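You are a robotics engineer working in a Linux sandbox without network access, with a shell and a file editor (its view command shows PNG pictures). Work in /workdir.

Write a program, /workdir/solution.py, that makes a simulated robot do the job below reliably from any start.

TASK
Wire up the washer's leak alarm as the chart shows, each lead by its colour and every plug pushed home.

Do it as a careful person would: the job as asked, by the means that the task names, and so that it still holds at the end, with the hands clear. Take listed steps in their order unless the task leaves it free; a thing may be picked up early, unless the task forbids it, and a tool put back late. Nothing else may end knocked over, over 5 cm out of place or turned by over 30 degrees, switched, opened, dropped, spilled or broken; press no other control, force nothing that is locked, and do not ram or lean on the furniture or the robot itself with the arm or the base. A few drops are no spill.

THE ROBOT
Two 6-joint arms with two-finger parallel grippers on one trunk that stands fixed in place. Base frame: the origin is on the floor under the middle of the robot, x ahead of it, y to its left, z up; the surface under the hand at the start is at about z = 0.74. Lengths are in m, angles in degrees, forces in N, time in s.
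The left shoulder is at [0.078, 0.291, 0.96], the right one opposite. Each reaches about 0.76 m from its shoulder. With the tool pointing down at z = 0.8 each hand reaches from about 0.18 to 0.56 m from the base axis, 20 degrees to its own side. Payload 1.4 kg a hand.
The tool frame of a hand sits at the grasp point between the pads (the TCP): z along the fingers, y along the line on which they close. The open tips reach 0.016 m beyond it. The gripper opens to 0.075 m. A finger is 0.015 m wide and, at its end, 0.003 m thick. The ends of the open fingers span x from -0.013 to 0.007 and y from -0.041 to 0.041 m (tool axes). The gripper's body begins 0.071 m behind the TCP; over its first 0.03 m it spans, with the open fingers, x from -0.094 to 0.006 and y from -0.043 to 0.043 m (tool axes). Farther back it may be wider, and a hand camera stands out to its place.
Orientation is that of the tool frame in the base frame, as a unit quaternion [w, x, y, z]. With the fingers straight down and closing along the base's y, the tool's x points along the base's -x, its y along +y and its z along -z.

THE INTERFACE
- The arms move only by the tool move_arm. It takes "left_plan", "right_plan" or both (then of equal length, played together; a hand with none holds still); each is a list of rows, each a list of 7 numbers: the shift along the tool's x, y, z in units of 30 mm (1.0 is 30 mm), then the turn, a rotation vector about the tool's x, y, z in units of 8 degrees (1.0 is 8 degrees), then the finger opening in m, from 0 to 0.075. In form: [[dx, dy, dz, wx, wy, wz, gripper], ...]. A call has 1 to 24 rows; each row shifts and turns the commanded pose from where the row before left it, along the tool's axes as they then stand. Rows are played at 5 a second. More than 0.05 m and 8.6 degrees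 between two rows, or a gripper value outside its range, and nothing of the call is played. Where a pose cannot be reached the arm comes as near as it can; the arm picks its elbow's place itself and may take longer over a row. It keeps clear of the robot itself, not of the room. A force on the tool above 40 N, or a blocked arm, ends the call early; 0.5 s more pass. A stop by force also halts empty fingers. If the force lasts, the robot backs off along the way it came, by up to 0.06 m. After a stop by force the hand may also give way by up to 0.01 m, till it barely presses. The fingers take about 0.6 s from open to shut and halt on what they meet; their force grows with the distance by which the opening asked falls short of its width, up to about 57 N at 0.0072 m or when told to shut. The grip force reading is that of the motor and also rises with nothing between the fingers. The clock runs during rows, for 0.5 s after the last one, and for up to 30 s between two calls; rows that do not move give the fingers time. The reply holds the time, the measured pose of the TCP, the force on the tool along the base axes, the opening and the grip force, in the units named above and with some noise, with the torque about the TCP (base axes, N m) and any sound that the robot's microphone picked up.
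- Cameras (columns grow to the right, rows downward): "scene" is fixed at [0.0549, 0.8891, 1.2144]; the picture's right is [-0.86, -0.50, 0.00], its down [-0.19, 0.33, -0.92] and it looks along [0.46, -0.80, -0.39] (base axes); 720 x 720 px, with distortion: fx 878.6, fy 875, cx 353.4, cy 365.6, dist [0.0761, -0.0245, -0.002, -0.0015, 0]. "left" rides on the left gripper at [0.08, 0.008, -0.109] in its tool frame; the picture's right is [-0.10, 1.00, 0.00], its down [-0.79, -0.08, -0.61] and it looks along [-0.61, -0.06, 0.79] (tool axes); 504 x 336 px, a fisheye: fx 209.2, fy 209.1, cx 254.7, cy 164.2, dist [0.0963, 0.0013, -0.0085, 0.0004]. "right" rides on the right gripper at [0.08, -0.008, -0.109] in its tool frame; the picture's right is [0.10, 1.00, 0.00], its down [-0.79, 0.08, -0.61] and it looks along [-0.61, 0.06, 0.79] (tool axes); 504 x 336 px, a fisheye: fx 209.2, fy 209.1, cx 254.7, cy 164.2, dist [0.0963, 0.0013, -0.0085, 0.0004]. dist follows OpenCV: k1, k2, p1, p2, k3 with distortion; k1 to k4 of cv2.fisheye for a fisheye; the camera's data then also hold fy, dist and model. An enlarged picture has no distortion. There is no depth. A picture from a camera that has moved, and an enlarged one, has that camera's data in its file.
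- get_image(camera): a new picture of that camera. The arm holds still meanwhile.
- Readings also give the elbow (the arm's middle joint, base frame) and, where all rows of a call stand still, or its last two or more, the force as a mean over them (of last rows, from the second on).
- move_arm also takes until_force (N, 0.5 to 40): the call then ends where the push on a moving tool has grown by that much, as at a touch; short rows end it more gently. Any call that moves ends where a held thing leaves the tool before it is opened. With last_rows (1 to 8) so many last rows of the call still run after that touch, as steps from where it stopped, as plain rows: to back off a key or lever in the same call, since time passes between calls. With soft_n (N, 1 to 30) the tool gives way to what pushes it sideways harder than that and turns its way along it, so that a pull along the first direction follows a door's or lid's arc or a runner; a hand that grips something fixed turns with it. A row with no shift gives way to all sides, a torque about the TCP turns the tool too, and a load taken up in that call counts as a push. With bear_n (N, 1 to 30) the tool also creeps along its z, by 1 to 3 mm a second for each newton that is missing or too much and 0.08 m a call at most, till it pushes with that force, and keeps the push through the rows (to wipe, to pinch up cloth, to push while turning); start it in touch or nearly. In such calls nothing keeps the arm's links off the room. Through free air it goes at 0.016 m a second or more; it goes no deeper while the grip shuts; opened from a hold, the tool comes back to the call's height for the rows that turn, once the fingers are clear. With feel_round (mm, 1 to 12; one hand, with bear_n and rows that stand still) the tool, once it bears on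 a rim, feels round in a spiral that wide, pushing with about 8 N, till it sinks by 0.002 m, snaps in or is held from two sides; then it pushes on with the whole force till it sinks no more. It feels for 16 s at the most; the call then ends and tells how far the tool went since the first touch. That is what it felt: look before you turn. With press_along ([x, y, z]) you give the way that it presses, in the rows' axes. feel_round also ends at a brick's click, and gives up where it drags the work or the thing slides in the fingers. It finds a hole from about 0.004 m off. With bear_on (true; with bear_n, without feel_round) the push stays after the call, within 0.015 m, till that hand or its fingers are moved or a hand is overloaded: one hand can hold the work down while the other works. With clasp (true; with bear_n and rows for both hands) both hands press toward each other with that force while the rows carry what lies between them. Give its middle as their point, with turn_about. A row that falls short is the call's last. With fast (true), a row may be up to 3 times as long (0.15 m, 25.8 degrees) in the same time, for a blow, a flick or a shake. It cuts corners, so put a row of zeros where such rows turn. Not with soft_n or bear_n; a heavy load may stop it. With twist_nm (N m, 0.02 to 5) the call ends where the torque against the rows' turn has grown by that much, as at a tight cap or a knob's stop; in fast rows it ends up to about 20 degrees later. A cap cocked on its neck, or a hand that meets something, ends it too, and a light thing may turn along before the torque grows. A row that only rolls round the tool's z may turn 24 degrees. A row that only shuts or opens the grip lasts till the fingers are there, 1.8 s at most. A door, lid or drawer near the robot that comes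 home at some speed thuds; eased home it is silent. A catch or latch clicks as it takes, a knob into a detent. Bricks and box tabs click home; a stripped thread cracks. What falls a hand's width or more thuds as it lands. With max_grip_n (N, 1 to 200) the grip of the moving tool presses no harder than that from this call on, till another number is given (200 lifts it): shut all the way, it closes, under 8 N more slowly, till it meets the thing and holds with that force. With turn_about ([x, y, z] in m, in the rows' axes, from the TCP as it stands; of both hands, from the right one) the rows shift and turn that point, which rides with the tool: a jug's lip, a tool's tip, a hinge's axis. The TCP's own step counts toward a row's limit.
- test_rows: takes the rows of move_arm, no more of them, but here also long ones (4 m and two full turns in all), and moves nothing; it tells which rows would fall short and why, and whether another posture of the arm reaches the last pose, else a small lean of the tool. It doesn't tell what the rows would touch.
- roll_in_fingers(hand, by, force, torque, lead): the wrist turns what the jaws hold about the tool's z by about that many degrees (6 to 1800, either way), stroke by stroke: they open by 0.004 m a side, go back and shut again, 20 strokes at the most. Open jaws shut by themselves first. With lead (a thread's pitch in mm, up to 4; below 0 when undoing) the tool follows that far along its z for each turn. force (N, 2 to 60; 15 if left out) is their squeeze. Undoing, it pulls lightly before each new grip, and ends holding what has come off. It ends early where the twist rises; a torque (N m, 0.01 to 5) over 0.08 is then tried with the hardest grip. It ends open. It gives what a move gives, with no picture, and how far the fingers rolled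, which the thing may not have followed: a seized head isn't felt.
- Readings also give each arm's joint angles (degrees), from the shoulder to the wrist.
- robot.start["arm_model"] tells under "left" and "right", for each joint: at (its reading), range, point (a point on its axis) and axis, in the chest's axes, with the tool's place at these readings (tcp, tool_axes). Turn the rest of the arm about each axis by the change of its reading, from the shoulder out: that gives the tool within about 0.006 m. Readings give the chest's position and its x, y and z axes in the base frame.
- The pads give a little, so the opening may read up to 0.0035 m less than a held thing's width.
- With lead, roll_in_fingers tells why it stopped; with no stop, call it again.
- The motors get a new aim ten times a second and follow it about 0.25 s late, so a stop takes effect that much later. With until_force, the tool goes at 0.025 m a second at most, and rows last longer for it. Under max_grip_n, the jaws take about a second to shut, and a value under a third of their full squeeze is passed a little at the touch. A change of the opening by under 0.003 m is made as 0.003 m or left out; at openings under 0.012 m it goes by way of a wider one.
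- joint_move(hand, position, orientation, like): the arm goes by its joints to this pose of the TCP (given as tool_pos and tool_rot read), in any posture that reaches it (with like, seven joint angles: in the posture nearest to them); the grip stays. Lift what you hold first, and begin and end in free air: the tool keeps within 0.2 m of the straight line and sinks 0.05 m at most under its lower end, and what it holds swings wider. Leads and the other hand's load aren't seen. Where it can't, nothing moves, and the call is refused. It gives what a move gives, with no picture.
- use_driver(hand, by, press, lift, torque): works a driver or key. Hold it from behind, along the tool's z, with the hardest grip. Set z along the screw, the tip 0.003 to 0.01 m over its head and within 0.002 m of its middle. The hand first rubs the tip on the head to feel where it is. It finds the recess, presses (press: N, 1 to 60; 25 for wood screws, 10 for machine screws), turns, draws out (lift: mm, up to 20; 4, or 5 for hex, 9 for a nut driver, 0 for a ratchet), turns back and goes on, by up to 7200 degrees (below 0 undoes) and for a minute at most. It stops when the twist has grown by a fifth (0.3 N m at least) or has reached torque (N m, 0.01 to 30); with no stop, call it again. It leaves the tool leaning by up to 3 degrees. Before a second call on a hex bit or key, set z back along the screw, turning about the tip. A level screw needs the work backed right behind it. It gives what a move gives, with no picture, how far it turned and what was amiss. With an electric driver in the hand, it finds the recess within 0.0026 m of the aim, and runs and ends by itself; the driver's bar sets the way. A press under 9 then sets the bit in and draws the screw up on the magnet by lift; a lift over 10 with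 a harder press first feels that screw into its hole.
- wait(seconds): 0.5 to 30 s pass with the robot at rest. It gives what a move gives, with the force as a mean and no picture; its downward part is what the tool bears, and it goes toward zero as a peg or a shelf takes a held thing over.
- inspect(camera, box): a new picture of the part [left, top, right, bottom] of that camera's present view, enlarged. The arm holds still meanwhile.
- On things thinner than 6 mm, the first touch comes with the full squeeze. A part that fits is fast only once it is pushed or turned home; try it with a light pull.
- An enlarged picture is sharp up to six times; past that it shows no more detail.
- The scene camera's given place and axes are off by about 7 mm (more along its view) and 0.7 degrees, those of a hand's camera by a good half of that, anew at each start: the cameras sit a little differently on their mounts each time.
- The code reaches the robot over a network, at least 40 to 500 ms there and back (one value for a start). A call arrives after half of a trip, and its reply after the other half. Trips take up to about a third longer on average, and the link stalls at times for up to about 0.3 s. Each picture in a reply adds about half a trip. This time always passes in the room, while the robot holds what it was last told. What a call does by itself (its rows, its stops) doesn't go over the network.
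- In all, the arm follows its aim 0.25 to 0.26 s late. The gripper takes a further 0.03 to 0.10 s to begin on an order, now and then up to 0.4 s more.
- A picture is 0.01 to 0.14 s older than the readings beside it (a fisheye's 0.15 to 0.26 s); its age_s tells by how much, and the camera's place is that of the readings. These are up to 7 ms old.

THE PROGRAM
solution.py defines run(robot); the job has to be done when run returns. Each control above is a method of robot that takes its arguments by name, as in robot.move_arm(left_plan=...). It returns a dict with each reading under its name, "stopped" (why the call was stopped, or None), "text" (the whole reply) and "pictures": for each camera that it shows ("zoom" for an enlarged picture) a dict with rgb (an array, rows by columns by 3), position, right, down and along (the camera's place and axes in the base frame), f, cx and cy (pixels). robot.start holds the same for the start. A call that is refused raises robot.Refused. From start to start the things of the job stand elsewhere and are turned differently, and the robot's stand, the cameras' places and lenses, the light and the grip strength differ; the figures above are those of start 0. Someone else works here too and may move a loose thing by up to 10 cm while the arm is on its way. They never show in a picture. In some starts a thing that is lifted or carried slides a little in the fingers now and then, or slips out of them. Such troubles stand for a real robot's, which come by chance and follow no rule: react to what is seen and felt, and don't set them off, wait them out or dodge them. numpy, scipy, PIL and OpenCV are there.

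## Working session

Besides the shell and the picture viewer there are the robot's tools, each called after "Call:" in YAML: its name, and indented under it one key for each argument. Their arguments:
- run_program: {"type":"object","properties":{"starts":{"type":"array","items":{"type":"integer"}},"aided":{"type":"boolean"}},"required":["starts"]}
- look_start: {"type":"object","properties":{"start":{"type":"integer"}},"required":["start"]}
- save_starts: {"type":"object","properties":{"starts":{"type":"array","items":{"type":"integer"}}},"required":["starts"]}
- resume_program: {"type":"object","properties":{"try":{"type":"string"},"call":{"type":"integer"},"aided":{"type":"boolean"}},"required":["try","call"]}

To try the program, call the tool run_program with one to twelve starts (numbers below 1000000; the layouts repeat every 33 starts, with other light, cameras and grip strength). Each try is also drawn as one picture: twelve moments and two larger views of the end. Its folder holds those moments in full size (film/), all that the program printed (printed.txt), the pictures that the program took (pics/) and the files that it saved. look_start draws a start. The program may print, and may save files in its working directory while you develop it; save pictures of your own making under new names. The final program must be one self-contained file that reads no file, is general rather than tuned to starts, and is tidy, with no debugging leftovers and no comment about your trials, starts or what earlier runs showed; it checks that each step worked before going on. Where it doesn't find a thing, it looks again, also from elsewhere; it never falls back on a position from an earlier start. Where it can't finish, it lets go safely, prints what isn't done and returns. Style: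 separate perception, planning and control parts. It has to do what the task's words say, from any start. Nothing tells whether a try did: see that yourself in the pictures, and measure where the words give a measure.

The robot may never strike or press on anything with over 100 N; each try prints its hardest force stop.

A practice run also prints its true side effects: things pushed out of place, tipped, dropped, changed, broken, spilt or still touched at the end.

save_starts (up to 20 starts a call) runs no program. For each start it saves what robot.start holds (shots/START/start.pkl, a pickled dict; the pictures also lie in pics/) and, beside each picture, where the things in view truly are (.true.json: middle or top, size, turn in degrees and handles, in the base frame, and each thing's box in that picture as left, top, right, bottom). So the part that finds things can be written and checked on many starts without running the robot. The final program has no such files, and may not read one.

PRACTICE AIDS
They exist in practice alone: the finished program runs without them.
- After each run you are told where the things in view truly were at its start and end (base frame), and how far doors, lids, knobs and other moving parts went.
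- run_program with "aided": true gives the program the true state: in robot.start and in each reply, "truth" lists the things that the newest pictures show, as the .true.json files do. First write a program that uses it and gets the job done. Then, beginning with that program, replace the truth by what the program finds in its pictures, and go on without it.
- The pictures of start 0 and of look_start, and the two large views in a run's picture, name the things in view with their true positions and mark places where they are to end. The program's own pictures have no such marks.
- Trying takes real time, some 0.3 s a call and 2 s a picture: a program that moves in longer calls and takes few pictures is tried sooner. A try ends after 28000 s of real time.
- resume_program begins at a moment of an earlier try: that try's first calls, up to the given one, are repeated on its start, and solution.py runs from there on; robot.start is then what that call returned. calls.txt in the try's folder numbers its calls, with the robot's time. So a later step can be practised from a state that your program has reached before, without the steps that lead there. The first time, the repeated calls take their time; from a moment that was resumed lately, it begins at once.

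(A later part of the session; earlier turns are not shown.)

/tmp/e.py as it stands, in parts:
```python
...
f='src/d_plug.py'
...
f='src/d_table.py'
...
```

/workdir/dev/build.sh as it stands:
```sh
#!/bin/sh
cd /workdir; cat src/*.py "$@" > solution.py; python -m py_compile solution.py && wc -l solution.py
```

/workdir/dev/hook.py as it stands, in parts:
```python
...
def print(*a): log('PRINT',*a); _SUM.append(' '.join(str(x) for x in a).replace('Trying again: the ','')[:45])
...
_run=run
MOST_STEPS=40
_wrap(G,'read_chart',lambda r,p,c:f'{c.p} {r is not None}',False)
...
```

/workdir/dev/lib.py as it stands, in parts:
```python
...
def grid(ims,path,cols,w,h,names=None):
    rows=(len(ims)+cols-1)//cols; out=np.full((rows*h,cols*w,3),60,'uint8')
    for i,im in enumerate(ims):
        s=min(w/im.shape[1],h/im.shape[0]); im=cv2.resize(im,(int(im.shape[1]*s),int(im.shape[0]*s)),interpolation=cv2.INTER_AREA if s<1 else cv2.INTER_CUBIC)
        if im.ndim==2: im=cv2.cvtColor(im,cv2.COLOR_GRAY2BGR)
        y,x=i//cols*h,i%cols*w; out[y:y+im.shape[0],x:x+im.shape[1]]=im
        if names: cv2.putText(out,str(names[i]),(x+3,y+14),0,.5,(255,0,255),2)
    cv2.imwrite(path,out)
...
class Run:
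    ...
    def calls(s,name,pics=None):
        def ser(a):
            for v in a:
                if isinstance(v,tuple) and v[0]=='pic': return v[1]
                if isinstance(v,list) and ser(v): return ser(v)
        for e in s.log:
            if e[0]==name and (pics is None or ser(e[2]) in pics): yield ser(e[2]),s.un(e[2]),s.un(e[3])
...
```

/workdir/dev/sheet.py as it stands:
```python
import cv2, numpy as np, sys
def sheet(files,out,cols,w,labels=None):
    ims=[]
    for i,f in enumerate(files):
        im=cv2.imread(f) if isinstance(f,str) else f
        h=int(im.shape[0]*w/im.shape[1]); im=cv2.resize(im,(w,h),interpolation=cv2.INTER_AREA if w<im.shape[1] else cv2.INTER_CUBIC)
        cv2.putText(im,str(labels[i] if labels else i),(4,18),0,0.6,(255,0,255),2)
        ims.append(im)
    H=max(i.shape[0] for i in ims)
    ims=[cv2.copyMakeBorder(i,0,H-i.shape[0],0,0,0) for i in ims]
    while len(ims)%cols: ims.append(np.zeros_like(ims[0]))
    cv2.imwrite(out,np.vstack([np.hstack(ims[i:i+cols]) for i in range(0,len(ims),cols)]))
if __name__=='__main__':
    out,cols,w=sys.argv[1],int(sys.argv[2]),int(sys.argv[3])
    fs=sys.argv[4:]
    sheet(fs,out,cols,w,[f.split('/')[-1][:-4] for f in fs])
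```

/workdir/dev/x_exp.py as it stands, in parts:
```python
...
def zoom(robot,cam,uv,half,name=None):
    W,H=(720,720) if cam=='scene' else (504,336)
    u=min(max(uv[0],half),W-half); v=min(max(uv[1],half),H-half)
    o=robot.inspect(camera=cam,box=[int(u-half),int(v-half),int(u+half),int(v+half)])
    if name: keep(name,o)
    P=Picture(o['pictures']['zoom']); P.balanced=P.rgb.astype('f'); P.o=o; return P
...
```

Call:
run_program:
  starts: [1024,1025,1026,1027,1028,1029,1030,1031,1032,1033,1034,1035]
  aided: false

```text
start 1024: the program ran to its end; ended at 1921 s after 1350 calls; force stops 5, the hardest at 40 N; side effects: none; picture: runs/054_start1024/film.png
truly, at the start (base frame, m): blue lead middle [0.256, 0.118, 0.743]; blue plug middle [0.347, 0.198, 0.747], turned -72.0 degrees; blue plug middle [0.377, 0.11, 0.747], turned -72.0 degrees; red lead middle [0.333, 0.414, 0.743]; red plug middle [0.431, 0.485, 0.747], turned -77.0 degrees; red plug middle [0.452, 0.395, 0.747], turned -77.0 degrees; yellow lead middle [0.264, -0.163, 0.743]; yellow plug middle [0.354, -0.083, 0.747], turned -71.0 degrees; yellow plug middle [0.385, -0.17, 0.747], turned -71.0 degrees; green lead middle [0.299, -0.014, 0.743]; green plug middle [0.397, 0.057, 0.747], turned -77.0 degrees; green plug middle [0.418, -0.033, 0.747], turned -77.0 degrees; black lead middle [0.592, -0.279, 0.747]; black plug middle [0.703, -0.215, 0.747], turned -106.0 degrees; black plug middle [0.679, -0.304, 0.747], turned -106.0 degrees
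truly, at the end (base frame, m): blue lead middle [0.367, 0.21, 0.759]; blue plug middle [0.474, 0.282, 0.778], turned -90.0 degrees; blue plug middle [0.474, 0.136, 0.778], turned -90.0 degrees; red lead middle [0.364, 0.146, 0.759]; red plug middle [0.474, 0.2, 0.778], turned -90.0 degrees; red plug middle [0.474, 0.096, 0.778], turned -90.0 degrees; yellow lead middle [0.367, -0.017, 0.758]; yellow plug middle [0.474, 0.056, 0.778], turned -90.0 degrees; yellow plug middle [0.474, -0.087, 0.778], turned -90.0 degrees; green lead middle [0.394, -0.104, 0.76]; green plug middle [0.474, 0.016, 0.778], turned -90.0 degrees; green plug middle [0.474, -0.243, 0.778], turned -90.0 degrees; black lead middle [0.382, -0.098, 0.773]; black plug middle [0.472, -0.165, 0.778], turned 89.0 degrees; black plug middle [0.471, -0.024, 0.778], turned -90.0 degrees
Trying again: the black lead is not where it was seen
Trying again: the black lead is not where it was seen
Trying again: no loose black plug was found that can be taken
Trying again: no loose black plug was found that can be taken
Trying again: no loose black plug was found that can be taken
Trying again: the right arm did not get where it was sent
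Trying again: no loose black plug was found that can be taken
Trying again: no loose black plug was found that can be taken
Trying again: no loose black plug was found that can be taken
Trying again: the right arm did not get where it was sent
Trying again: no loose black plug was found that can be taken
Trying again: no loose black plug was found that can be taken
Trying again: no loose black plug was found that can be taken
Trying again: the right arm did not get where it was sent
Trying again: no loose black plug was found that can be taken
Trying again: no loose black plug was found that can be taken
Trying again: no loose black plug was found that can be taken
Trying again: the right arm did not get where it was sent
Trying again: no loose black plug was found that can be taken
Trying again: the right arm did not get where it was sent
Trying again: no loose black plug was found that can be taken
Trying again: no loose black plug was found that can be taken
Trying again: the right arm did not get where it was sent
Trying again: the right arm did not get where it was sent
Trying again: no loose black plug was found that can be taken
All leads are plugged in as the chart shows.

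start 1025: the program ran to its end; ended at 813 s after 597 calls; force stops 0; side effects: none; picture: runs/054_start1025/film.png
truly, at the start (base frame, m): blue lead middle [0.359, 0.264, 0.743]; blue plug middle [0.473, 0.305, 0.747], turned -93.0 degrees; blue plug middle [0.469, 0.213, 0.747], turned -93.0 degrees; red lead middle [0.498, 0.446, 0.743]; red plug middle [0.565, 0.546, 0.747], turned -56.0 degrees; red plug middle [0.616, 0.47, 0.747], turned -56.0 degrees; yellow lead middle [0.301, -0.067, 0.743]; yellow plug middle [0.418, -0.037, 0.747], turned -98.0 degrees; yellow plug middle [0.406, -0.128, 0.747], turned -98.0 degrees; green lead middle [0.349, 0.103, 0.743]; green plug middle [0.458, 0.154, 0.747], turned -87.0 degrees; green plug middle [0.463, 0.063, 0.747], turned -87.0 degrees; black lead middle [0.393, -0.4, 0.743]; black plug middle [0.464, -0.304, 0.747], turned -59.0 degrees; black plug middle [0.511, -0.383, 0.747], turned -59.0 degrees
truly, at the end (base frame, m): blue lead middle [0.417, 0.258, 0.759]; blue plug middle [0.524, 0.332, 0.778], turned -90.0 degrees; blue plug middle [0.524, 0.186, 0.778], turned -90.0 degrees; red lead middle [0.414, 0.198, 0.759]; red plug middle [0.524, 0.25, 0.778], turned -90.0 degrees; red plug middle [0.524, 0.146, 0.778], turned -90.0 degrees; yellow lead middle [0.417, 0.034, 0.758]; yellow plug middle [0.524, 0.106, 0.778], turned -90.0 degrees; yellow plug middle [0.524, -0.037, 0.778], turned -90.0 degrees; green lead middle [0.434, -0.062, 0.761]; green plug middle [0.524, 0.066, 0.778], turned -90.0 degrees; green plug middle [0.524, -0.193, 0.778], turned -90.0 degrees; black lead middle [0.418, -0.052, 0.769]; black plug middle [0.522, -0.115, 0.778], turned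 91.0 degrees; black plug middle [0.522, 0.026, 0.778], turned -89.0 degrees
All leads are plugged in as the chart shows.

start 1026: the program ran to its end; ended at 1854 s after 1183 calls; force stops 0; side effects: none; picture: runs/054_start1026/film.png
truly, at the start (base frame, m): blue lead middle [0.285, 0.028, 0.743]; blue plug middle [0.378, 0.106, 0.747], turned -72.0 degrees; blue plug middle [0.406, 0.019, 0.747], turned -72.0 degrees; red lead middle [0.371, 0.402, 0.743]; red plug middle [0.491, 0.422, 0.747], turned -103.0 degrees; red plug middle [0.47, 0.333, 0.747], turned -103.0 degrees; yellow lead middle [0.352, -0.142, 0.743]; yellow plug middle [0.459, -0.086, 0.747], turned -85.0 degrees; yellow plug middle [0.468, -0.177, 0.747], turned -85.0 degrees; green lead middle [0.356, 0.09, 0.744]; green plug middle [0.443, 0.174, 0.747], turned -69.0 degrees; green plug middle [0.477, 0.088, 0.747], turned -69.0 degrees; black lead middle [0.637, -0.434, 0.743]; black plug middle [0.703, -0.334, 0.747], turned -56.0 degrees; black plug middle [0.754, -0.411, 0.747], turned -56.0 degrees
truly, at the end (base frame, m): blue lead middle [0.421, 0.218, 0.76]; blue plug middle [0.524, 0.282, 0.778], turned -90.0 degrees; blue plug middle [0.523, 0.136, 0.778], turned -93.0 degrees; red lead middle [0.448, 0.168, 0.765]; red plug middle [0.524, 0.2, 0.778], turned -90.0 degrees; red plug middle [0.523, 0.096, 0.778], turned -91.0 degrees; yellow lead middle [0.42, -0.023, 0.755]; yellow plug middle [0.524, 0.056, 0.778], turned -90.0 degrees; yellow plug middle [0.524, -0.087, 0.778], turned -90.0 degrees; green lead middle [0.443, -0.103, 0.766]; green plug middle [0.524, -0.243, 0.778], turned -91.0 degrees; green plug middle [0.524, 0.016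, 0.778], turned 90.0 degrees; black lead middle [0.416, -0.095, 0.76]; black plug middle [0.522, -0.024, 0.778], turned -89.0 degrees; black plug middle [0.522, -0.165, 0.778], turned -90.0 degrees
Trying again: the green lead is not where it was seen
Trying again: the green lead is not where it was seen
Trying again: the blue lead is not where it was seen
Trying again: the blue plug came out of the controller cold socket
Trying again: the left arm did not get where it was sent
Trying again: the blue lead is not where it was seen
Trying again: the left arm did not get where it was sent
Trying again: the fingers did not get a clean hold
Trying again: no loose blue plug was found that can be taken
Trying again: no room for the fingers at the blue lead
Trying again: another lead is caught above the blue plug
Trying again: the left arm did not get where it was sent
Trying again: the fingers came down on something
Trying again: the left arm did not get where it was sent
Trying again: the left arm did not get where it was sent
All leads are plugged in as the chart shows.

start 1027: the program ran to its end; ended at 1891 s after 1162 calls; force stops 0; side effects: none; picture: runs/054_start1027/film.png
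truly, at the start (base frame, m): blue lead middle [0.361, 0.125, 0.743]; blue plug middle [0.477, 0.162, 0.747], turned -94.0 degrees; blue plug middle [0.468, 0.07, 0.747], turned -96.0 degrees; red lead middle [0.646, 0.507, 0.743]; red plug middle [0.763, 0.477, 0.747], turned -126.0 degrees; red plug middle [0.709, 0.403, 0.747], turned -126.0 degrees; yellow lead middle [0.276, 0.071, 0.743]; yellow plug middle [0.398, 0.059, 0.747], turned -114.0 degrees; yellow plug middle [0.354, -0.018, 0.747], turned -118.0 degrees; green lead middle [0.366, 0.17, 0.744]; green plug middle [0.483, 0.196, 0.747], turned -97.0 degrees; green plug middle [0.472, 0.114, 0.747], turned -100.0 degrees; black lead middle [0.394, -0.332, 0.743]; black plug middle [0.498, -0.274, 0.747], turned -83.0 degrees; black plug middle [0.508, -0.365, 0.747], turned -83.0 degrees
truly, at the end (base frame, m): blue lead middle [0.418, 0.259, 0.759]; blue plug middle [0.524, 0.332, 0.778], turned -90.0 degrees; blue plug middle [0.524, 0.186, 0.778], turned -89.0 degrees; red lead middle [0.415, 0.202, 0.759]; red plug middle [0.524, 0.25, 0.778], turned -90.0 degrees; red plug middle [0.524, 0.146, 0.778], turned -90.0 degrees; yellow lead middle [0.422, 0.023, 0.758]; yellow plug middle [0.524, 0.106, 0.778], turned -90.0 degrees; yellow plug middle [0.524, -0.037, 0.778], turned -90.0 degrees; green lead middle [0.446, -0.059, 0.763]; green plug middle [0.524, 0.066, 0.778], turned -90.0 degrees; green plug middle [0.524, -0.193, 0.778], turned -90.0 degrees; black lead middle [0.444, -0.096, 0.769]; black plug middle [0.521, 0.025, 0.778], turned -88.0 degrees; black plug middle [0.521, -0.115, 0.777], turned -88.0 degrees
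Trying again: the left arm did not get where it was sent
Trying again: the fingers did not get a clean hold
Trying again: the fingers did not get a clean hold
Trying again: the right arm did not get where it was sent
Trying again: the right arm did not get where it was sent
Trying again: the fingers did not get a clean hold
Trying again: the fingers did not get a clean hold
Trying again: the blue plug came out of the controller cold socket
Trying again: the fingers did not get a clean hold
Trying again: no loose green plug was found that can be taken
Trying again: no loose green plug was found that can be taken
Trying again: no loose green plug was found that can be taken
Trying again: the green plug is no longer properly held
All leads are plugged in as the chart shows.

start 1028: the program ran to its end; ended at 906 s after 699 calls; force stops 0; side effects: none; picture: runs/054_start1028/film.png
truly, at the start (base frame, m): blue lead middle [0.278, 0.084, 0.746]; blue plug middle [0.377, 0.149, 0.747], turned 133.0 degrees; blue plug middle [0.363, 0.055, 0.747], turned 58.0 degrees; red lead middle [0.559, 0.409, 0.743]; red plug middle [0.658, 0.448, 0.747], turned -77.0 degrees; red plug middle [0.678, 0.358, 0.747], turned -77.0 degrees; yellow lead middle [0.278, -0.131, 0.743]; yellow plug middle [0.35, -0.034, 0.747], turned -59.0 degrees; yellow plug middle [0.398, -0.113, 0.747], turned -59.0 degrees; green lead middle [0.296, 0.155, 0.743]; green plug middle [0.413, 0.199, 0.747], turned -86.0 degrees; green plug middle [0.4, 0.13, 0.747], turned -78.0 degrees; black lead middle [0.424, -0.303, 0.743]; black plug middle [0.543, -0.308, 0.747], turned -115.0 degrees; black plug middle [0.504, -0.391, 0.747], turned -115.0 degrees
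truly, at the end (base frame, m): blue lead middle [0.386, 0.259, 0.761]; blue plug middle [0.474, 0.332, 0.778], turned 90.0 degrees; blue plug middle [0.474, 0.186, 0.778], turned 90.0 degrees; red lead middle [0.368, 0.206, 0.763]; red plug middle [0.474, 0.25, 0.778], turned -90.0 degrees; red plug middle [0.474, 0.146, 0.778], turned 90.0 degrees; yellow lead middle [0.366, 0.034, 0.759]; yellow plug middle [0.474, 0.106, 0.778], turned -90.0 degrees; yellow plug middle [0.474, -0.037, 0.778], turned -90.0 degrees; green lead middle [0.384, -0.064, 0.761]; green plug middle [0.474, 0.066, 0.778], turned -90.0 degrees; green plug middle [0.474, -0.193, 0.778], turned -91.0 degrees; black lead middle [0.371, -0.051, 0.771]; black plug middle [0.472, -0.115, 0.778], turned 89.0 degrees; black plug middle [0.472, 0.026, 0.778], turned -90.0 degrees
All leads are plugged in as the chart shows.

start 1029: the program ran to its end; ended at 1052 s after 810 calls; force stops 0; side effects: none; picture: runs/054_start1029/film.png
truly, at the start (base frame, m): blue lead middle [0.309, 0.155, 0.743]; blue plug middle [0.416, 0.212, 0.747], turned -84.0 degrees; blue plug middle [0.425, 0.121, 0.747], turned -84.0 degrees; red lead middle [0.506, 0.478, 0.743]; red plug middle [0.626, 0.483, 0.747], turned -110.0 degrees; red plug middle [0.595, 0.396, 0.747], turned -110.0 degrees; yellow lead middle [0.242, -0.04, 0.744]; yellow plug middle [0.347, 0.018, 0.747], turned -84.0 degrees; yellow plug middle [0.359, -0.074, 0.747], turned -84.0 degrees; green lead middle [0.312, 0.018, 0.743]; green plug middle [0.419, 0.075, 0.747], turned -85.0 degrees; green plug middle [0.428, -0.017, 0.747], turned -85.0 degrees; black lead middle [0.539, -0.333, 0.743]; black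 plug middle [0.659, -0.316, 0.747], turned -108.0 degrees; black plug middle [0.631, -0.403, 0.747], turned -108.0 degrees
truly, at the end (base frame, m): blue lead middle [0.367, 0.209, 0.759]; blue plug middle [0.474, 0.282, 0.778], turned -90.0 degrees; blue plug middle [0.474, 0.136, 0.778], turned -90.0 degrees; red lead middle [0.364, 0.147, 0.759]; red plug middle [0.474, 0.2, 0.778], turned -90.0 degrees; red plug middle [0.474, 0.096, 0.778], turned -90.0 degrees; yellow lead middle [0.367, -0.016, 0.758]; yellow plug middle [0.474, 0.056, 0.778], turned -90.0 degrees; yellow plug middle [0.474, -0.087, 0.778], turned -90.0 degrees; green lead middle [0.383, -0.112, 0.763]; green plug middle [0.474, 0.016, 0.778], turned -90.0 degrees; green plug middle [0.474, -0.243, 0.778], turned -90.0 degrees; black lead middle [0.371, -0.097, 0.771]; black plug middle [0.472, -0.165, 0.778], turned 92.0 degrees; black plug middle [0.472, -0.024, 0.778], turned -90.0 degrees
Trying again: the fingers came down on something
Trying again: the black plug is no longer properly held
Trying again: the black plug sits too deep in the fingers
Trying again: the black plug came out of the battery socket
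All leads are plugged in as the chart shows.

start 1030: the program ran to its end; ended at 1099 s after 701 calls; force stops 0; side effects: none; picture: runs/054_start1030/film.png
truly, at the start (base frame, m): blue lead middle [0.324, 0.25, 0.743]; blue plug middle [0.437, 0.292, 0.747], turned -92.0 degrees; blue plug middle [0.434, 0.2, 0.747], turned -92.0 degrees; red lead middle [0.607, 0.447, 0.747]; red plug middle [0.708, 0.466, 0.747], turned -86.0 degrees; red plug middle [0.714, 0.375, 0.747], turned -86.0 degrees; yellow lead middle [0.29, -0.064, 0.743]; yellow plug middle [0.385, 0.01, 0.747], turned -74.0 degrees; yellow plug middle [0.41, -0.078, 0.747], turned -74.0 degrees; green lead middle [0.356, 0.074, 0.743]; green plug middle [0.461, 0.135, 0.747], turned -82.0 degrees; green plug middle [0.473, 0.044, 0.747], turned -82.0 degrees; black lead middle [0.586, -0.295, 0.743]; black plug middle [0.682, -0.224, 0.747], turned -76.0 degrees; black plug middle [0.703, -0.314, 0.747], turned -76.0 degrees
truly, at the end (base frame, m): blue lead middle [0.416, 0.308, 0.759]; blue plug middle [0.524, 0.382, 0.778], turned -90.0 degrees; blue plug middle [0.524, 0.236, 0.778], turned -90.0 degrees; red lead middle [0.422, 0.277, 0.762]; red plug middle [0.524, 0.3, 0.778], turned -90.0 degrees; red plug middle [0.524, 0.196, 0.778], turned -90.0 degrees; yellow lead middle [0.417, 0.083, 0.758]; yellow plug middle [0.524, 0.156, 0.778], turned -90.0 degrees; yellow plug middle [0.524, 0.013, 0.778], turned -90.0 degrees; green lead middle [0.437, -0.011, 0.757]; green plug middle [0.524, 0.116, 0.778], turned -90.0 degrees; green plug middle [0.524, -0.143, 0.778], turned -90.0 degrees; black lead middle [0.439, 0.027, 0.767]; black plug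 middle [0.522, 0.076, 0.778], turned -90.0 degrees; black plug middle [0.522, -0.065, 0.778], turned -90.0 degrees
Trying again: no room for the fingers at the red lead
Trying again: the fingers did not get a clean hold
Trying again: the fingers came down on something
Trying again: the black lead is not where it was seen
Trying again: a place is out of the left arm's reach
All leads are plugged in as the chart shows.

start 1031: the program ran to its end; ended at 1007 s after 628 calls; force stops 0; side effects: none; picture: runs/054_start1031/film.png
truly, at the start (base frame, m): blue lead middle [0.277, 0.155, 0.743]; blue plug middle [0.369, 0.233, 0.747], turned -72.0 degrees; blue plug middle [0.398, 0.147, 0.747], turned -72.0 degrees; red lead middle [0.587, 0.464, 0.743]; red plug middle [0.676, 0.521, 0.747], turned -66.0 degrees; red plug middle [0.714, 0.437, 0.747], turned -66.0 degrees; yellow lead middle [0.342, 0.097, 0.747]; yellow plug middle [0.467, 0.115, 0.747], turned -110.0 degrees; yellow plug middle [0.434, 0.028, 0.747], turned -110.0 degrees; green lead middle [0.373, 0.12, 0.743]; green plug middle [0.485, 0.164, 0.747], turned -91.0 degrees; green plug middle [0.484, 0.072, 0.747], turned -91.0 degrees; black lead middle [0.385, -0.254, 0.743]; black plug middle [0.481, -0.185, 0.747], turned -77.0 degrees; black plug middle [0.502, -0.274, 0.747], turned -77.0 degrees
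truly, at the end (base frame, m): blue lead middle [0.417, 0.309, 0.759]; blue plug middle [0.524, 0.382, 0.778], turned -90.0 degrees; blue plug middle [0.524, 0.236, 0.778], turned -90.0 degrees; red lead middle [0.418, 0.272, 0.761]; red plug middle [0.524, 0.3, 0.778], turned -90.0 degrees; red plug middle [0.524, 0.196, 0.778], turned -90.0 degrees; yellow lead middle [0.417, 0.073, 0.76]; yellow plug middle [0.524, 0.156, 0.778], turned -90.0 degrees; yellow plug middle [0.524, 0.013, 0.778], turned -90.0 degrees; green lead middle [0.434, -0.013, 0.763]; green plug middle [0.524, 0.116, 0.778], turned -89.0 degrees; green plug middle [0.524, -0.143, 0.778], turned -90.0 degrees; black lead middle [0.436, -0.034, 0.78]; black plug middle [0.521, 0.075, 0.778], turned -87.0 degrees; black plug middle [0.521, -0.065, 0.777], turned -89.0 degrees
Trying again: the right arm did not get where it was sent
Trying again: another lead is caught above the green plug
All leads are plugged in as the chart shows.

start 1032: the program ran to its end; ended at 833 s after 600 calls; force stops 0; side effects: none; picture: runs/054_start1032/film.png
truly, at the start (base frame, m): blue lead middle [0.315, 0.247, 0.743]; blue plug middle [0.415, 0.317, 0.747], turned -77.0 degrees; blue plug middle [0.435, 0.227, 0.747], turned -77.0 degrees; red lead middle [0.394, 0.48, 0.743]; red plug middle [0.515, 0.485, 0.747], turned -110.0 degrees; red plug middle [0.483, 0.398, 0.747], turned -110.0 degrees; yellow lead middle [0.358, 0.076, 0.743]; yellow plug middle [0.469, 0.132, 0.747], turned -82.0 degrees; yellow plug middle [0.47, 0.04, 0.747], turned -86.0 degrees; green lead middle [0.364, 0.117, 0.744]; green plug middle [0.474, 0.167, 0.747], turned -87.0 degrees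; green plug middle [0.478, 0.075, 0.747], turned -88.0 degrees; black lead middle [0.378, -0.314, 0.743]; black plug middle [0.472, -0.242, 0.747], turned -75.0 degrees; black plug middle [0.495, -0.331, 0.747], turned -75.0 degrees
truly, at the end (base frame, m): blue lead middle [0.417, 0.305, 0.759]; blue plug middle [0.524, 0.382, 0.778], turned -90.0 degrees; blue plug middle [0.524, 0.236, 0.778], turned -90.0 degrees; red lead middle [0.414, 0.25, 0.759]; red plug middle [0.524, 0.3, 0.778], turned -90.0 degrees; red plug middle [0.524, 0.196, 0.778], turned -90.0 degrees; yellow lead middle [0.417, 0.081, 0.758]; yellow plug middle [0.524, 0.156, 0.778], turned -90.0 degrees; yellow plug middle [0.524, 0.013, 0.778], turned -90.0 degrees; green lead middle [0.434, -0.013, 0.762]; green plug middle [0.524, 0.116, 0.778], turned -90.0 degrees; green plug middle [0.524, -0.143, 0.778], turned -90.0 degrees; black lead middle [0.418, -0.003, 0.771]; black plug middle [0.522, -0.065, 0.778], turned 90.0 degrees; black plug middle [0.522, 0.076, 0.778], turned -89.0 degrees
All leads are plugged in as the chart shows.

start 1033: the program ran to its end; ended at 1098 s after 622 calls; force stops 0; side effects: none; picture: runs/054_start1033/film.png
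truly, at the start (base frame, m): blue lead middle [0.314, 0.145, 0.743]; blue plug middle [0.427, 0.189, 0.747], turned -91.0 degrees; blue plug middle [0.425, 0.097, 0.747], turned -91.0 degrees; red lead middle [0.406, 0.298, 0.743]; red plug middle [0.469, 0.401, 0.747], turned -54.0 degrees; red plug middle [0.523, 0.327, 0.747], turned -54.0 degrees; yellow lead middle [0.249, -0.042, 0.744]; yellow plug middle [0.366, -0.028, 0.747], turned -105.0 degrees; yellow plug middle [0.348, -0.117, 0.747], turned -106.0 degrees; green lead middle [0.319, -0.027, 0.743]; green plug middle [0.433, 0.013, 0.747], turned -93.0 degrees; green plug middle [0.428, -0.079, 0.747], turned -93.0 degrees; black lead middle [0.496, -0.374, 0.743]; black plug middle [0.623, -0.367, 0.747], turned -122.0 degrees; black plug middle [0.575, -0.445, 0.747], turned -121.0 degrees
truly, at the end (base frame, m): blue lead middle [0.37, 0.156, 0.754]; blue plug middle [0.474, 0.232, 0.778], turned -90.0 degrees; blue plug middle [0.474, 0.086, 0.778], turned -90.0 degrees; red lead middle [0.369, 0.108, 0.775]; red plug middle [0.474, 0.046, 0.778], turned -90.0 degrees; red plug middle [0.474, 0.15, 0.778], turned 87.0 degrees; yellow lead middle [0.367, -0.061, 0.758]; yellow plug middle [0.474, 0.006, 0.778], turned -90.0 degrees; yellow plug middle [0.474, -0.137, 0.778], turned -90.0 degrees; green lead middle [0.384, -0.162, 0.762]; green plug middle [0.474, -0.034, 0.778], turned -90.0 degrees; green plug middle [0.474, -0.293, 0.778], turned -90.0 degrees; black lead middle [0.378, -0.134, 0.771]; black plug middle [0.472, -0.215, 0.778], turned 94.0 degrees; black plug middle [0.472, -0.074, 0.778], turned -90.0 degrees
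All leads are plugged in as the chart shows.

start 1034: the program ran to its end; ended at 1081 s after 720 calls; force stops 0; side effects: none; picture: runs/054_start1034/film.png
truly, at the start (base frame, m): blue lead middle [0.308, 0.303, 0.744]; blue plug middle [0.436, 0.307, 0.747], turned -105.0 degrees; blue plug middle [0.392, 0.224, 0.747], turned -110.0 degrees; red lead middle [0.56, 0.474, 0.743]; red plug middle [0.652, 0.543, 0.747], turned -69.0 degrees; red plug middle [0.684, 0.457, 0.747], turned -69.0 degrees; yellow lead middle [0.285, 0.055, 0.743]; yellow plug middle [0.4, 0.092, 0.747], turned -94.0 degrees; yellow plug middle [0.393, 0.001, 0.747], turned -94.0 degrees; green lead middle [0.362, 0.242, 0.743]; green plug middle [0.483, 0.235, 0.747], turned -115.0 degrees; green plug middle [0.441, 0.152, 0.747], turned -116.0 degrees; black lead middle [0.51, -0.359, 0.743]; black plug middle [0.586, -0.268, 0.747], turned -62.0 degrees; black plug middle [0.629, -0.349, 0.747], turned -62.0 degrees
truly, at the end (base frame, m): blue lead middle [0.418, 0.307, 0.763]; blue plug middle [0.524, 0.382, 0.778], turned -90.0 degrees; blue plug middle [0.524, 0.236, 0.778], turned -90.0 degrees; red lead middle [0.419, 0.241, 0.778]; red plug middle [0.524, 0.196, 0.778], turned -90.0 degrees; red plug middle [0.524, 0.3, 0.778], turned 90.0 degrees; yellow lead middle [0.48, 0.018, 0.763]; yellow plug middle [0.524, 0.155, 0.778], turned -88.0 degrees; yellow plug middle [0.524, 0.013, 0.778], turned -90.0 degrees; green lead middle [0.49, -0.023, 0.773]; green plug middle [0.524, -0.142, 0.778], turned -88.0 degrees; green plug middle [0.524, 0.116, 0.778], turned -91.0 degrees; black lead middle [0.433, 0.005, 0.761]; black plug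 middle [0.522, -0.065, 0.778], turned -89.0 degrees; black plug middle [0.522, 0.076, 0.778], turned -90.0 degrees
Trying again: another lead is caught above the green plug
Trying again: the right arm did not get where it was sent
Trying again: the left arm did not get where it was sent
All leads are plugged in as the chart shows.

start 1035: the program ran to its end; ended at 1070 s after 737 calls; force stops 0; side effects: none; picture: runs/054_start1035/film.png
truly, at the start (base frame, m): blue lead middle [0.303, 0.214, 0.743]; blue plug middle [0.396, 0.291, 0.747], turned -73.0 degrees; blue plug middle [0.423, 0.203, 0.747], turned -73.0 degrees; red lead middle [0.441, 0.48, 0.743]; red plug middle [0.536, 0.554, 0.747], turned -75.0 degrees; red plug middle [0.561, 0.465, 0.747], turned -75.0 degrees; yellow lead middle [0.256, -0.112, 0.743]; yellow plug middle [0.35, -0.036, 0.747], turned -73.0 degrees; yellow plug middle [0.376, -0.124, 0.747], turned -73.0 degrees; green lead middle [0.285, 0.101, 0.743]; green plug middle [0.398, 0.145, 0.747], turned -91.0 degrees; green plug middle [0.396, 0.053, 0.747], turned -91.0 degrees; black lead middle [0.517, -0.345, 0.743]; black plug middle [0.604, -0.264, 0.747], turned -70.0 degrees; black plug middle [0.636, -0.35, 0.747], turned -70.0 degrees
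truly, at the end (base frame, m): blue lead middle [0.386, 0.235, 0.767]; blue plug middle [0.474, 0.332, 0.778], turned -89.0 degrees; blue plug middle [0.474, 0.186, 0.778], turned -90.0 degrees; red lead middle [0.367, 0.208, 0.77]; red plug middle [0.474, 0.146, 0.778], turned -90.0 degrees; red plug middle [0.474, 0.25, 0.778], turned 90.0 degrees; yellow lead middle [0.367, 0.034, 0.758]; yellow plug middle [0.474, 0.106, 0.778], turned -90.0 degrees; yellow plug middle [0.474, -0.037, 0.778], turned -90.0 degrees; green lead middle [0.385, -0.06, 0.758]; green plug middle [0.474, 0.066, 0.778], turned -90.0 degrees; green plug middle [0.474, -0.193, 0.778], turned -90.0 degrees; black lead middle [0.369, -0.052, 0.769]; black plug middle [0.472, -0.115, 0.778], turned 91.0 degrees; black plug middle [0.472, 0.026, 0.778], turned -90.0 degrees
Trying again: stopped in row 13 (left hand): the held thing left the tool
Trying again: the left arm did not get where it was sent
Trying again: the left arm fell short
Trying again: the left arm did not get where it was sent
Trying again: another lead is caught above the red plug
All leads are plugged in as the chart shows.
```

```bash
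cd /workdir && cmp solution.py dev/final_054.py && echo same && ls runs/054_start1024 && grep -n -i -E "stop|block|force" runs/054_start1024/calls.txt | cut -c1-220 | head -30; sed -n 1,6p runs/054_start1024/calls.txt | cut -c1-250
```

```text
same
calls.txt
film
film.png
pics
printed.txt
solution.py
1 2.8 s move_arm
2 2.9 s inspect
3 5.3 s move_arm
4 8.3 s move_arm
5 8.4 s inspect
6 10.8 s move_arm
```

View /workdir/runs/054_start1024/film.png

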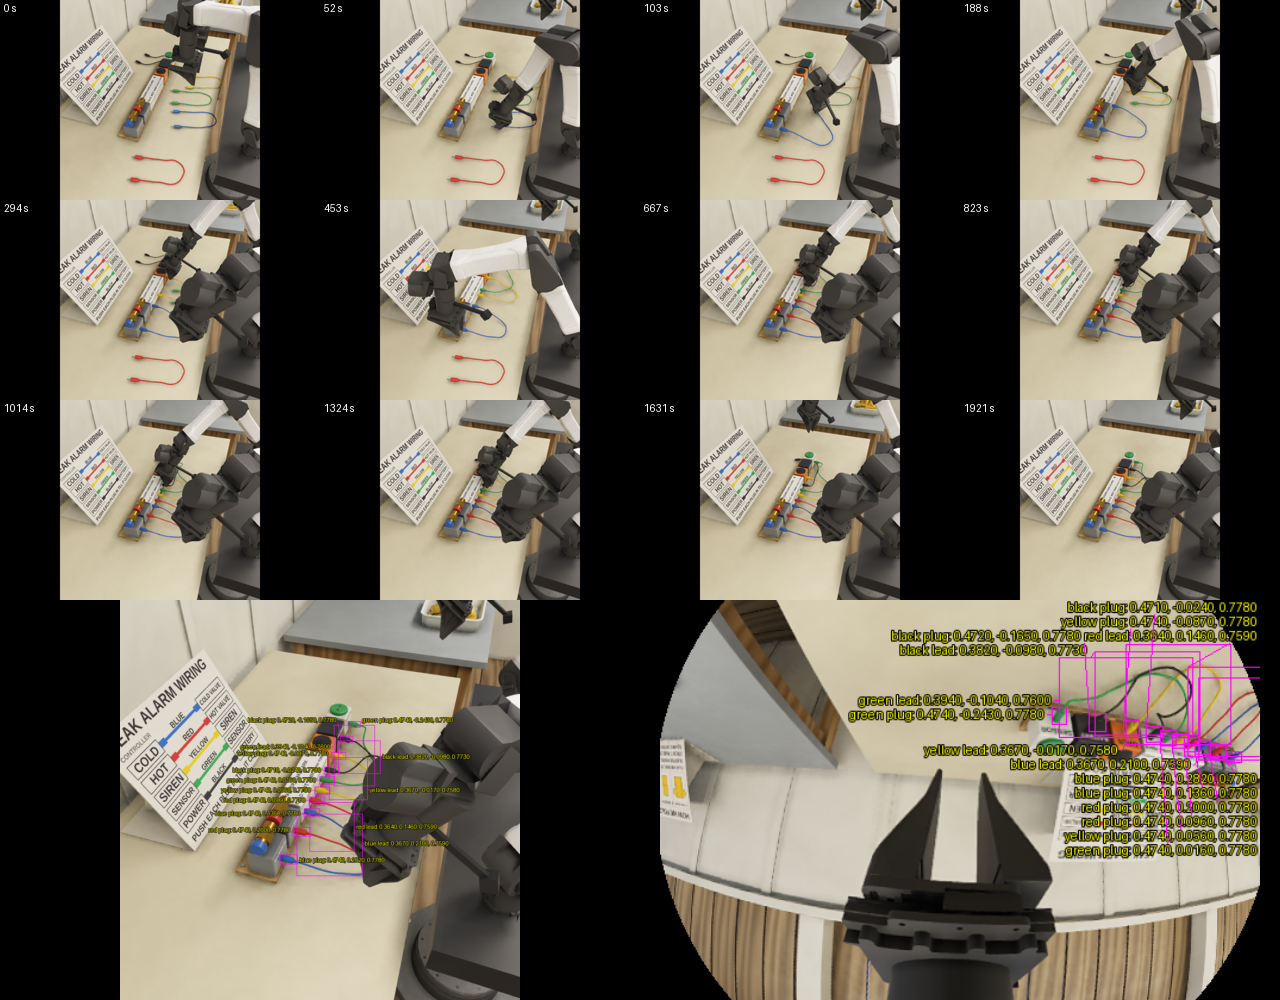

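```bash
cd /workdir && ls runs/054_start1024/pics | wc -l; ls runs/054_start1024/pics | sed -n '1,6p'; grep -n joint_move runs/054_start1024/calls.txt | tr '\n' ';'; echo; python - <<'E'
import re
n=0; prev=None; out=[]
for l in open('/workdir/runs/054_start1024/calls.txt'):
    p=l.split()
    if 'inspect' in l: n+=1
    if 'joint_move' in l: out.append((p[0],p[1],n))
print(out, n)
E
cat dev/lib.py | head -60
```

```text
1176
000_left.json
000_left.png
000_right.json
000_right.png
000_scene.json
000_scene.png
546:546 763.8 s joint_move;642:642 898.5 s joint_move;992:992 1405.7 s joint_move;1081:1081 1533.0 s joint_move;1144:1144 1628.3 s joint_move;1182:1182 1677.0 s joint_move;1232:1232 1756.3 s joint_move;
[('546', '763.8', 204), ('642', '898.5', 248), ('992', '1405.7', 426), ('1081', '1533.0', 468), ('1144', '1628.3', 499), ('1182', '1677.0', 516), ('1232', '1756.3', 540)] 585
import glob,pickle,sys,time
exec(''.join(open(f).read() for f in sorted(glob.glob('/workdir/src/*.py'))))
np.set_printoptions(precision=4, suppress=True, linewidth=170)
sys.path.insert(0,'/workdir/dev')
from sheet import sheet
def bgr(im): return cv2.cvtColor(np.ascontiguousarray(im),cv2.COLOR_RGB2BGR)
def ypr(R): return Rotation.from_matrix(R).as_euler('ZYX',degrees=True).round(2)
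def draw_plug(P,plug,im=None,col=(0,255,255),k=2):
    im=cv2.resize(bgr(P.rgb),None,fx=k,fy=k,interpolation=cv2.INTER_CUBIC) if im is None else im
    pts,_=plug_outline(P,plug)
    for u in P.pixels(plug(pts)): cv2.circle(im,tuple(((u+.5)*k*16-8).round().astype(int)),16,col,-1,cv2.LINE_AA,4)
    u=P.pixels(plug([.014,0,0])); cv2.drawMarker(im,tuple(((u+.5)*k).astype(int)),(255,0,255),cv2.MARKER_CROSS,10)
    return im
def revive(d):
    P=Picture.__new__(Picture); P.__dict__.update(d)
    for k in ('read','pose','fingers'): setattr(P,k,Pose(*d[k]))
    return P
def load_survey(path):
    S=pickle.load(open(path,'rb')); out={}
    for k,d in S.items():
        if k in('start','state'): out[k]=d; continue
        side='left' if k.startswith('left') else 'right'
        P=out[k]=revive(d); P.side=side
        P.balanced=balanced(P.rgb,white_balance(Picture(S['start']['pictures'][side])))
    return out
def up(P): return bgr(P.balanced.astype('uint8'))[::-1,::-1].copy()
def grid(ims,path,cols,w,h,names=None):
    rows=(len(ims)+cols-1)//cols; out=np.full((rows*h,cols*w,3),60,'uint8')
    for i,im in enumerate(ims):
        s=min(w/im.shape[1],h/im.shape[0]); im=cv2.resize(im,(int(im.shape[1]*s),int(im.shape[0]*s)),interpolation=cv2.INTER_AREA if s<1 else cv2.INTER_CUBIC)
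        if im.ndim==2: im=cv2.cvtColor(im,cv2.COLOR_GRAY2BGR)
        y,x=i//cols*h,i%cols*w; out[y:y+im.shape[0],x:x+im.shape[1]]=im
        if names: cv2.putText(out,str(names[i]),(x+3,y+14),0,.5,(255,0,255),2)
    cv2.imwrite(path,out)
COLS={'blue':(255,80,0),'red':(0,0,255),'yellow':(0,200,255),'green':(0,160,0),'black':(0,0,0)}
def draw_top(V,plugs=None):
    im=bgr((V.rgb*(.35+.65*V.shown[...,None])).astype('uint8'))
    px=lambda p:tuple(((p[:2]-V.origin)/MM).round().astype(int))
    for c in COLS:
        for s in (V.plugs(c) if plugs is None else [p for p in plugs if p.colour==c]):
            cv2.arrowedLine(im,px(s.middle),px(s.middle+.035*heading(s.yaw)),(255,0,255),1,cv2.LINE_AA)
            for p in V.trace(c,s.middle-.022*heading(s.yaw),s.yaw+np.pi,.2): cv2.circle(im,px(p),1,(255,255,255),-1)
    return np.ascontiguousarray(im.transpose(1,0,2)[::-1,::-1])
class Run:
    def __init__(s,name):
        s.dir=glob.glob(f'/workdir/runs/{name}')[0]; s.start,s.log,s.state=pickle.load(open(s.dir+'/log.pkl','rb'))
        s.files=sorted(glob.glob(s.dir+'/pics/*zoom.png'),key=lambda f:int(f.split('/')[-1].split('_')[0])); s.meta={e[2]:e for e in s.log if e[0]=='look'}; s.off=len(s.files)-len(s.meta)
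    def pic(s,n):
        _,call,_,side,gain,d=s.meta[n]; P=Picture.__new__(Picture); P.__dict__.update({k:s.un(v) for k,v in d.items()})
        P.rgb=cv2.imread(s.files[n-1+s.off])[...,::-1].copy(); P.balanced=balanced(P.rgb,gain); P.side=side; P.call=call; return P
    def un(s,o):
        if isinstance(o,tuple):
            if o[0]=='pose': return Pose(o[1],o[2])
            if o[0]=='pic': return s.pic(o[1])
            if o[0]=='solid': return Solid(Pose(o[1],o[2]),o[3])
        if isinstance(o,list): return [s.un(v) for v in o]
        if isinstance(o,dict): return {k:s.un(v) for k,v in o.items()}
        return o
    def calls(s,name,pics=None):
        def ser(a):
```

```bash
cd /workdir && cat > dev/raw.py <<'E'
exec(open('/workdir/dev/lib.py').read())
fs=sorted(glob.glob(f'/workdir/runs/{sys.argv[1]}/pics/*zoom.png'),key=lambda f:int(f.split('/')[-1].split('_')[0]))
ns=[int(a) for a in sys.argv[2:]]
c=min(len(ns),5 if len(ns)>8 else 4); w=1600//max(c,3)
grid([cv2.imread(fs[n-1])[::-1,::-1].copy() for n in ns],'view/a.png',c,w,w,ns)
E
python dev/raw.py 054_start1024 200 203 204 205 245 247 248 249 424 426 466 468 497 499 500 514 516 538 540 541
```

```text
(no output)
```

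View /workdir/view/a.png

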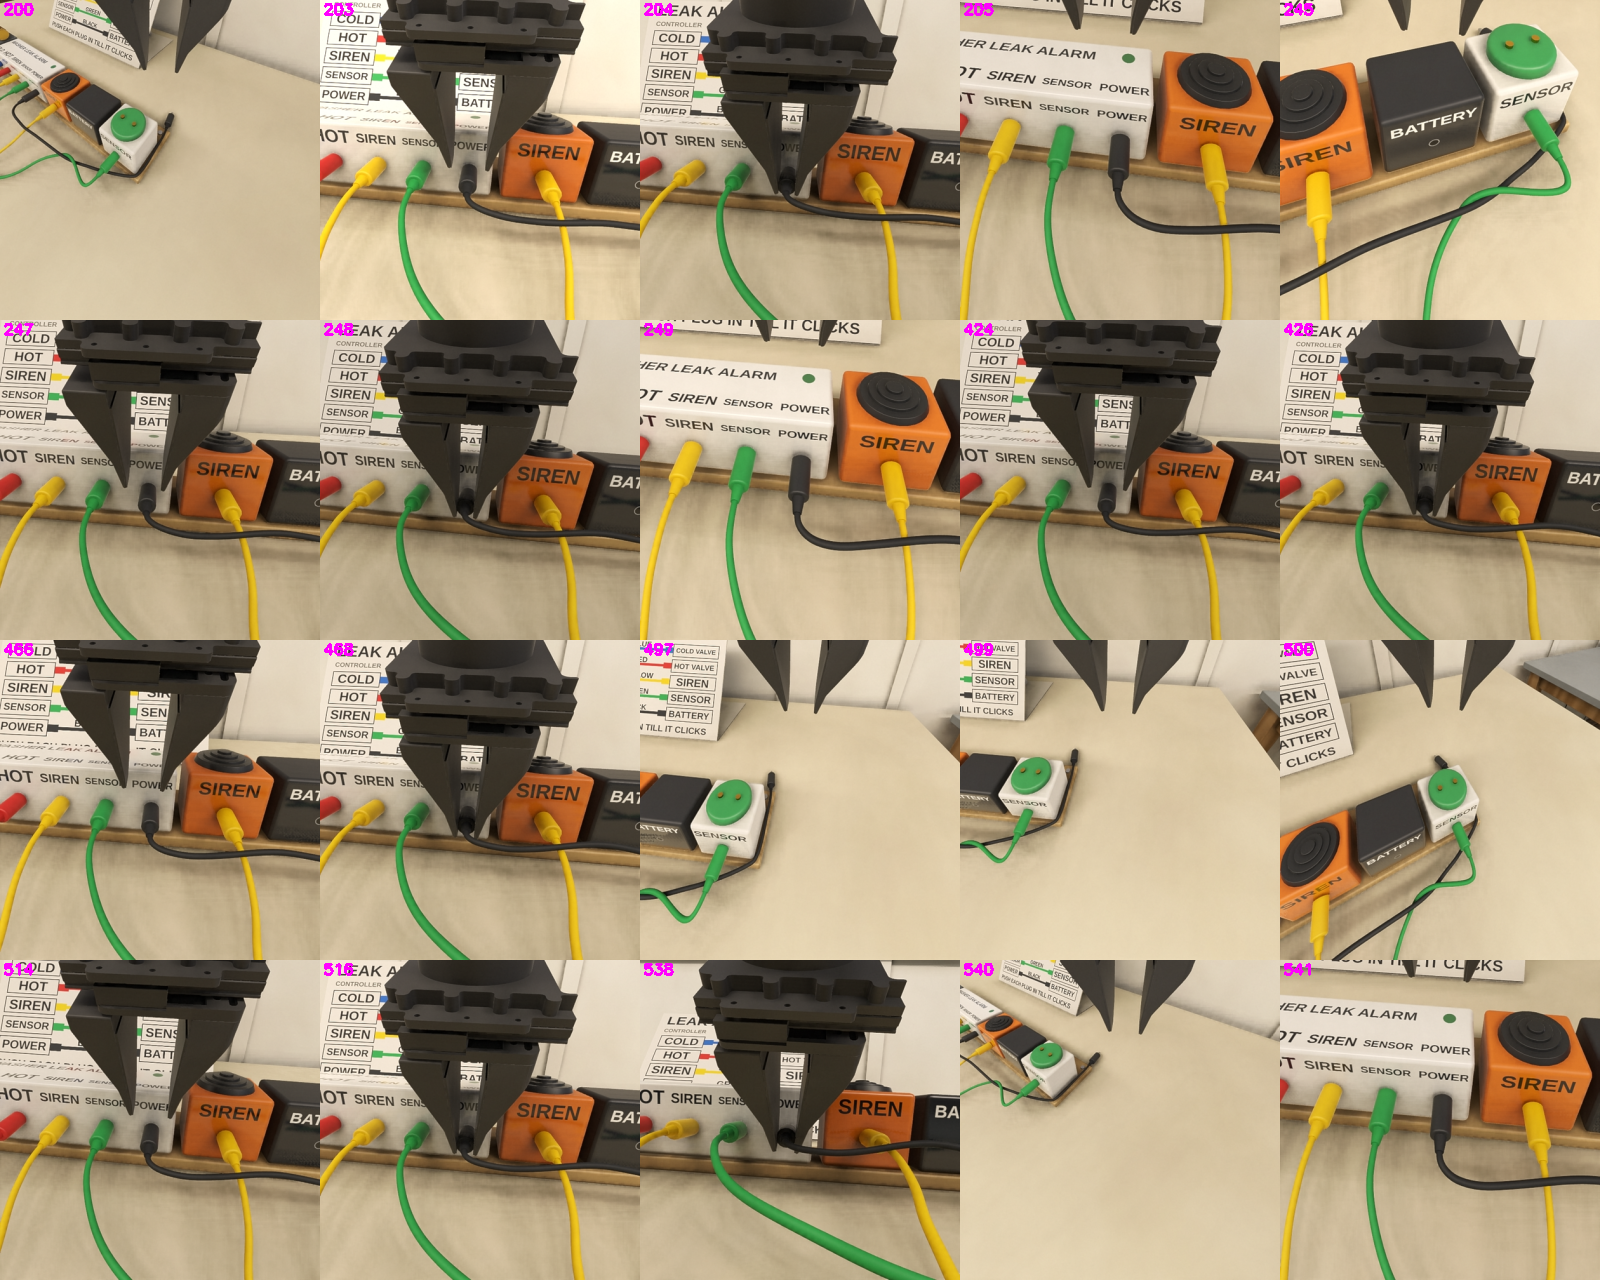

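```bash
cd /workdir && sed -i 's/^MOST_STEPS=40/MOST_STEPS=45/' dev/hook.py && dev/build.sh dev/hook.py && cat dev/x_res.py dev/x_cfg.py
```

```text
2386 solution.py
def run(robot):
    J,a=restore(STATE,_Robot(robot))
    J.__dict__.setdefault('dead_ends',Counter()); J.__dict__.setdefault('pushed_again',set())
    global MOST_STEPS
    MOST_STEPS=STEPS
    try:
        for arm in J.arms: arm.note(robot.start)
        PRE(J); J.work(); J.finish()
    except BaseException: builtins.print(traceback.format_exc()[-900:]); log(traceback.format_exc())
    pickle.dump((None,_LOG,J.scene.calibration.state),open('log.pkl','wb'))
    builtins.print('pushes',' '.join(p for p in _PUSH if '!' in p),'home',sum(J.scene.plugged.values()),'|',' | '.join(_SUM)[:400])
STATE='/workdir/runs/049_start33/state335step.pkl'; STEPS=6
def PRE(J): J.doubtful=set()
```

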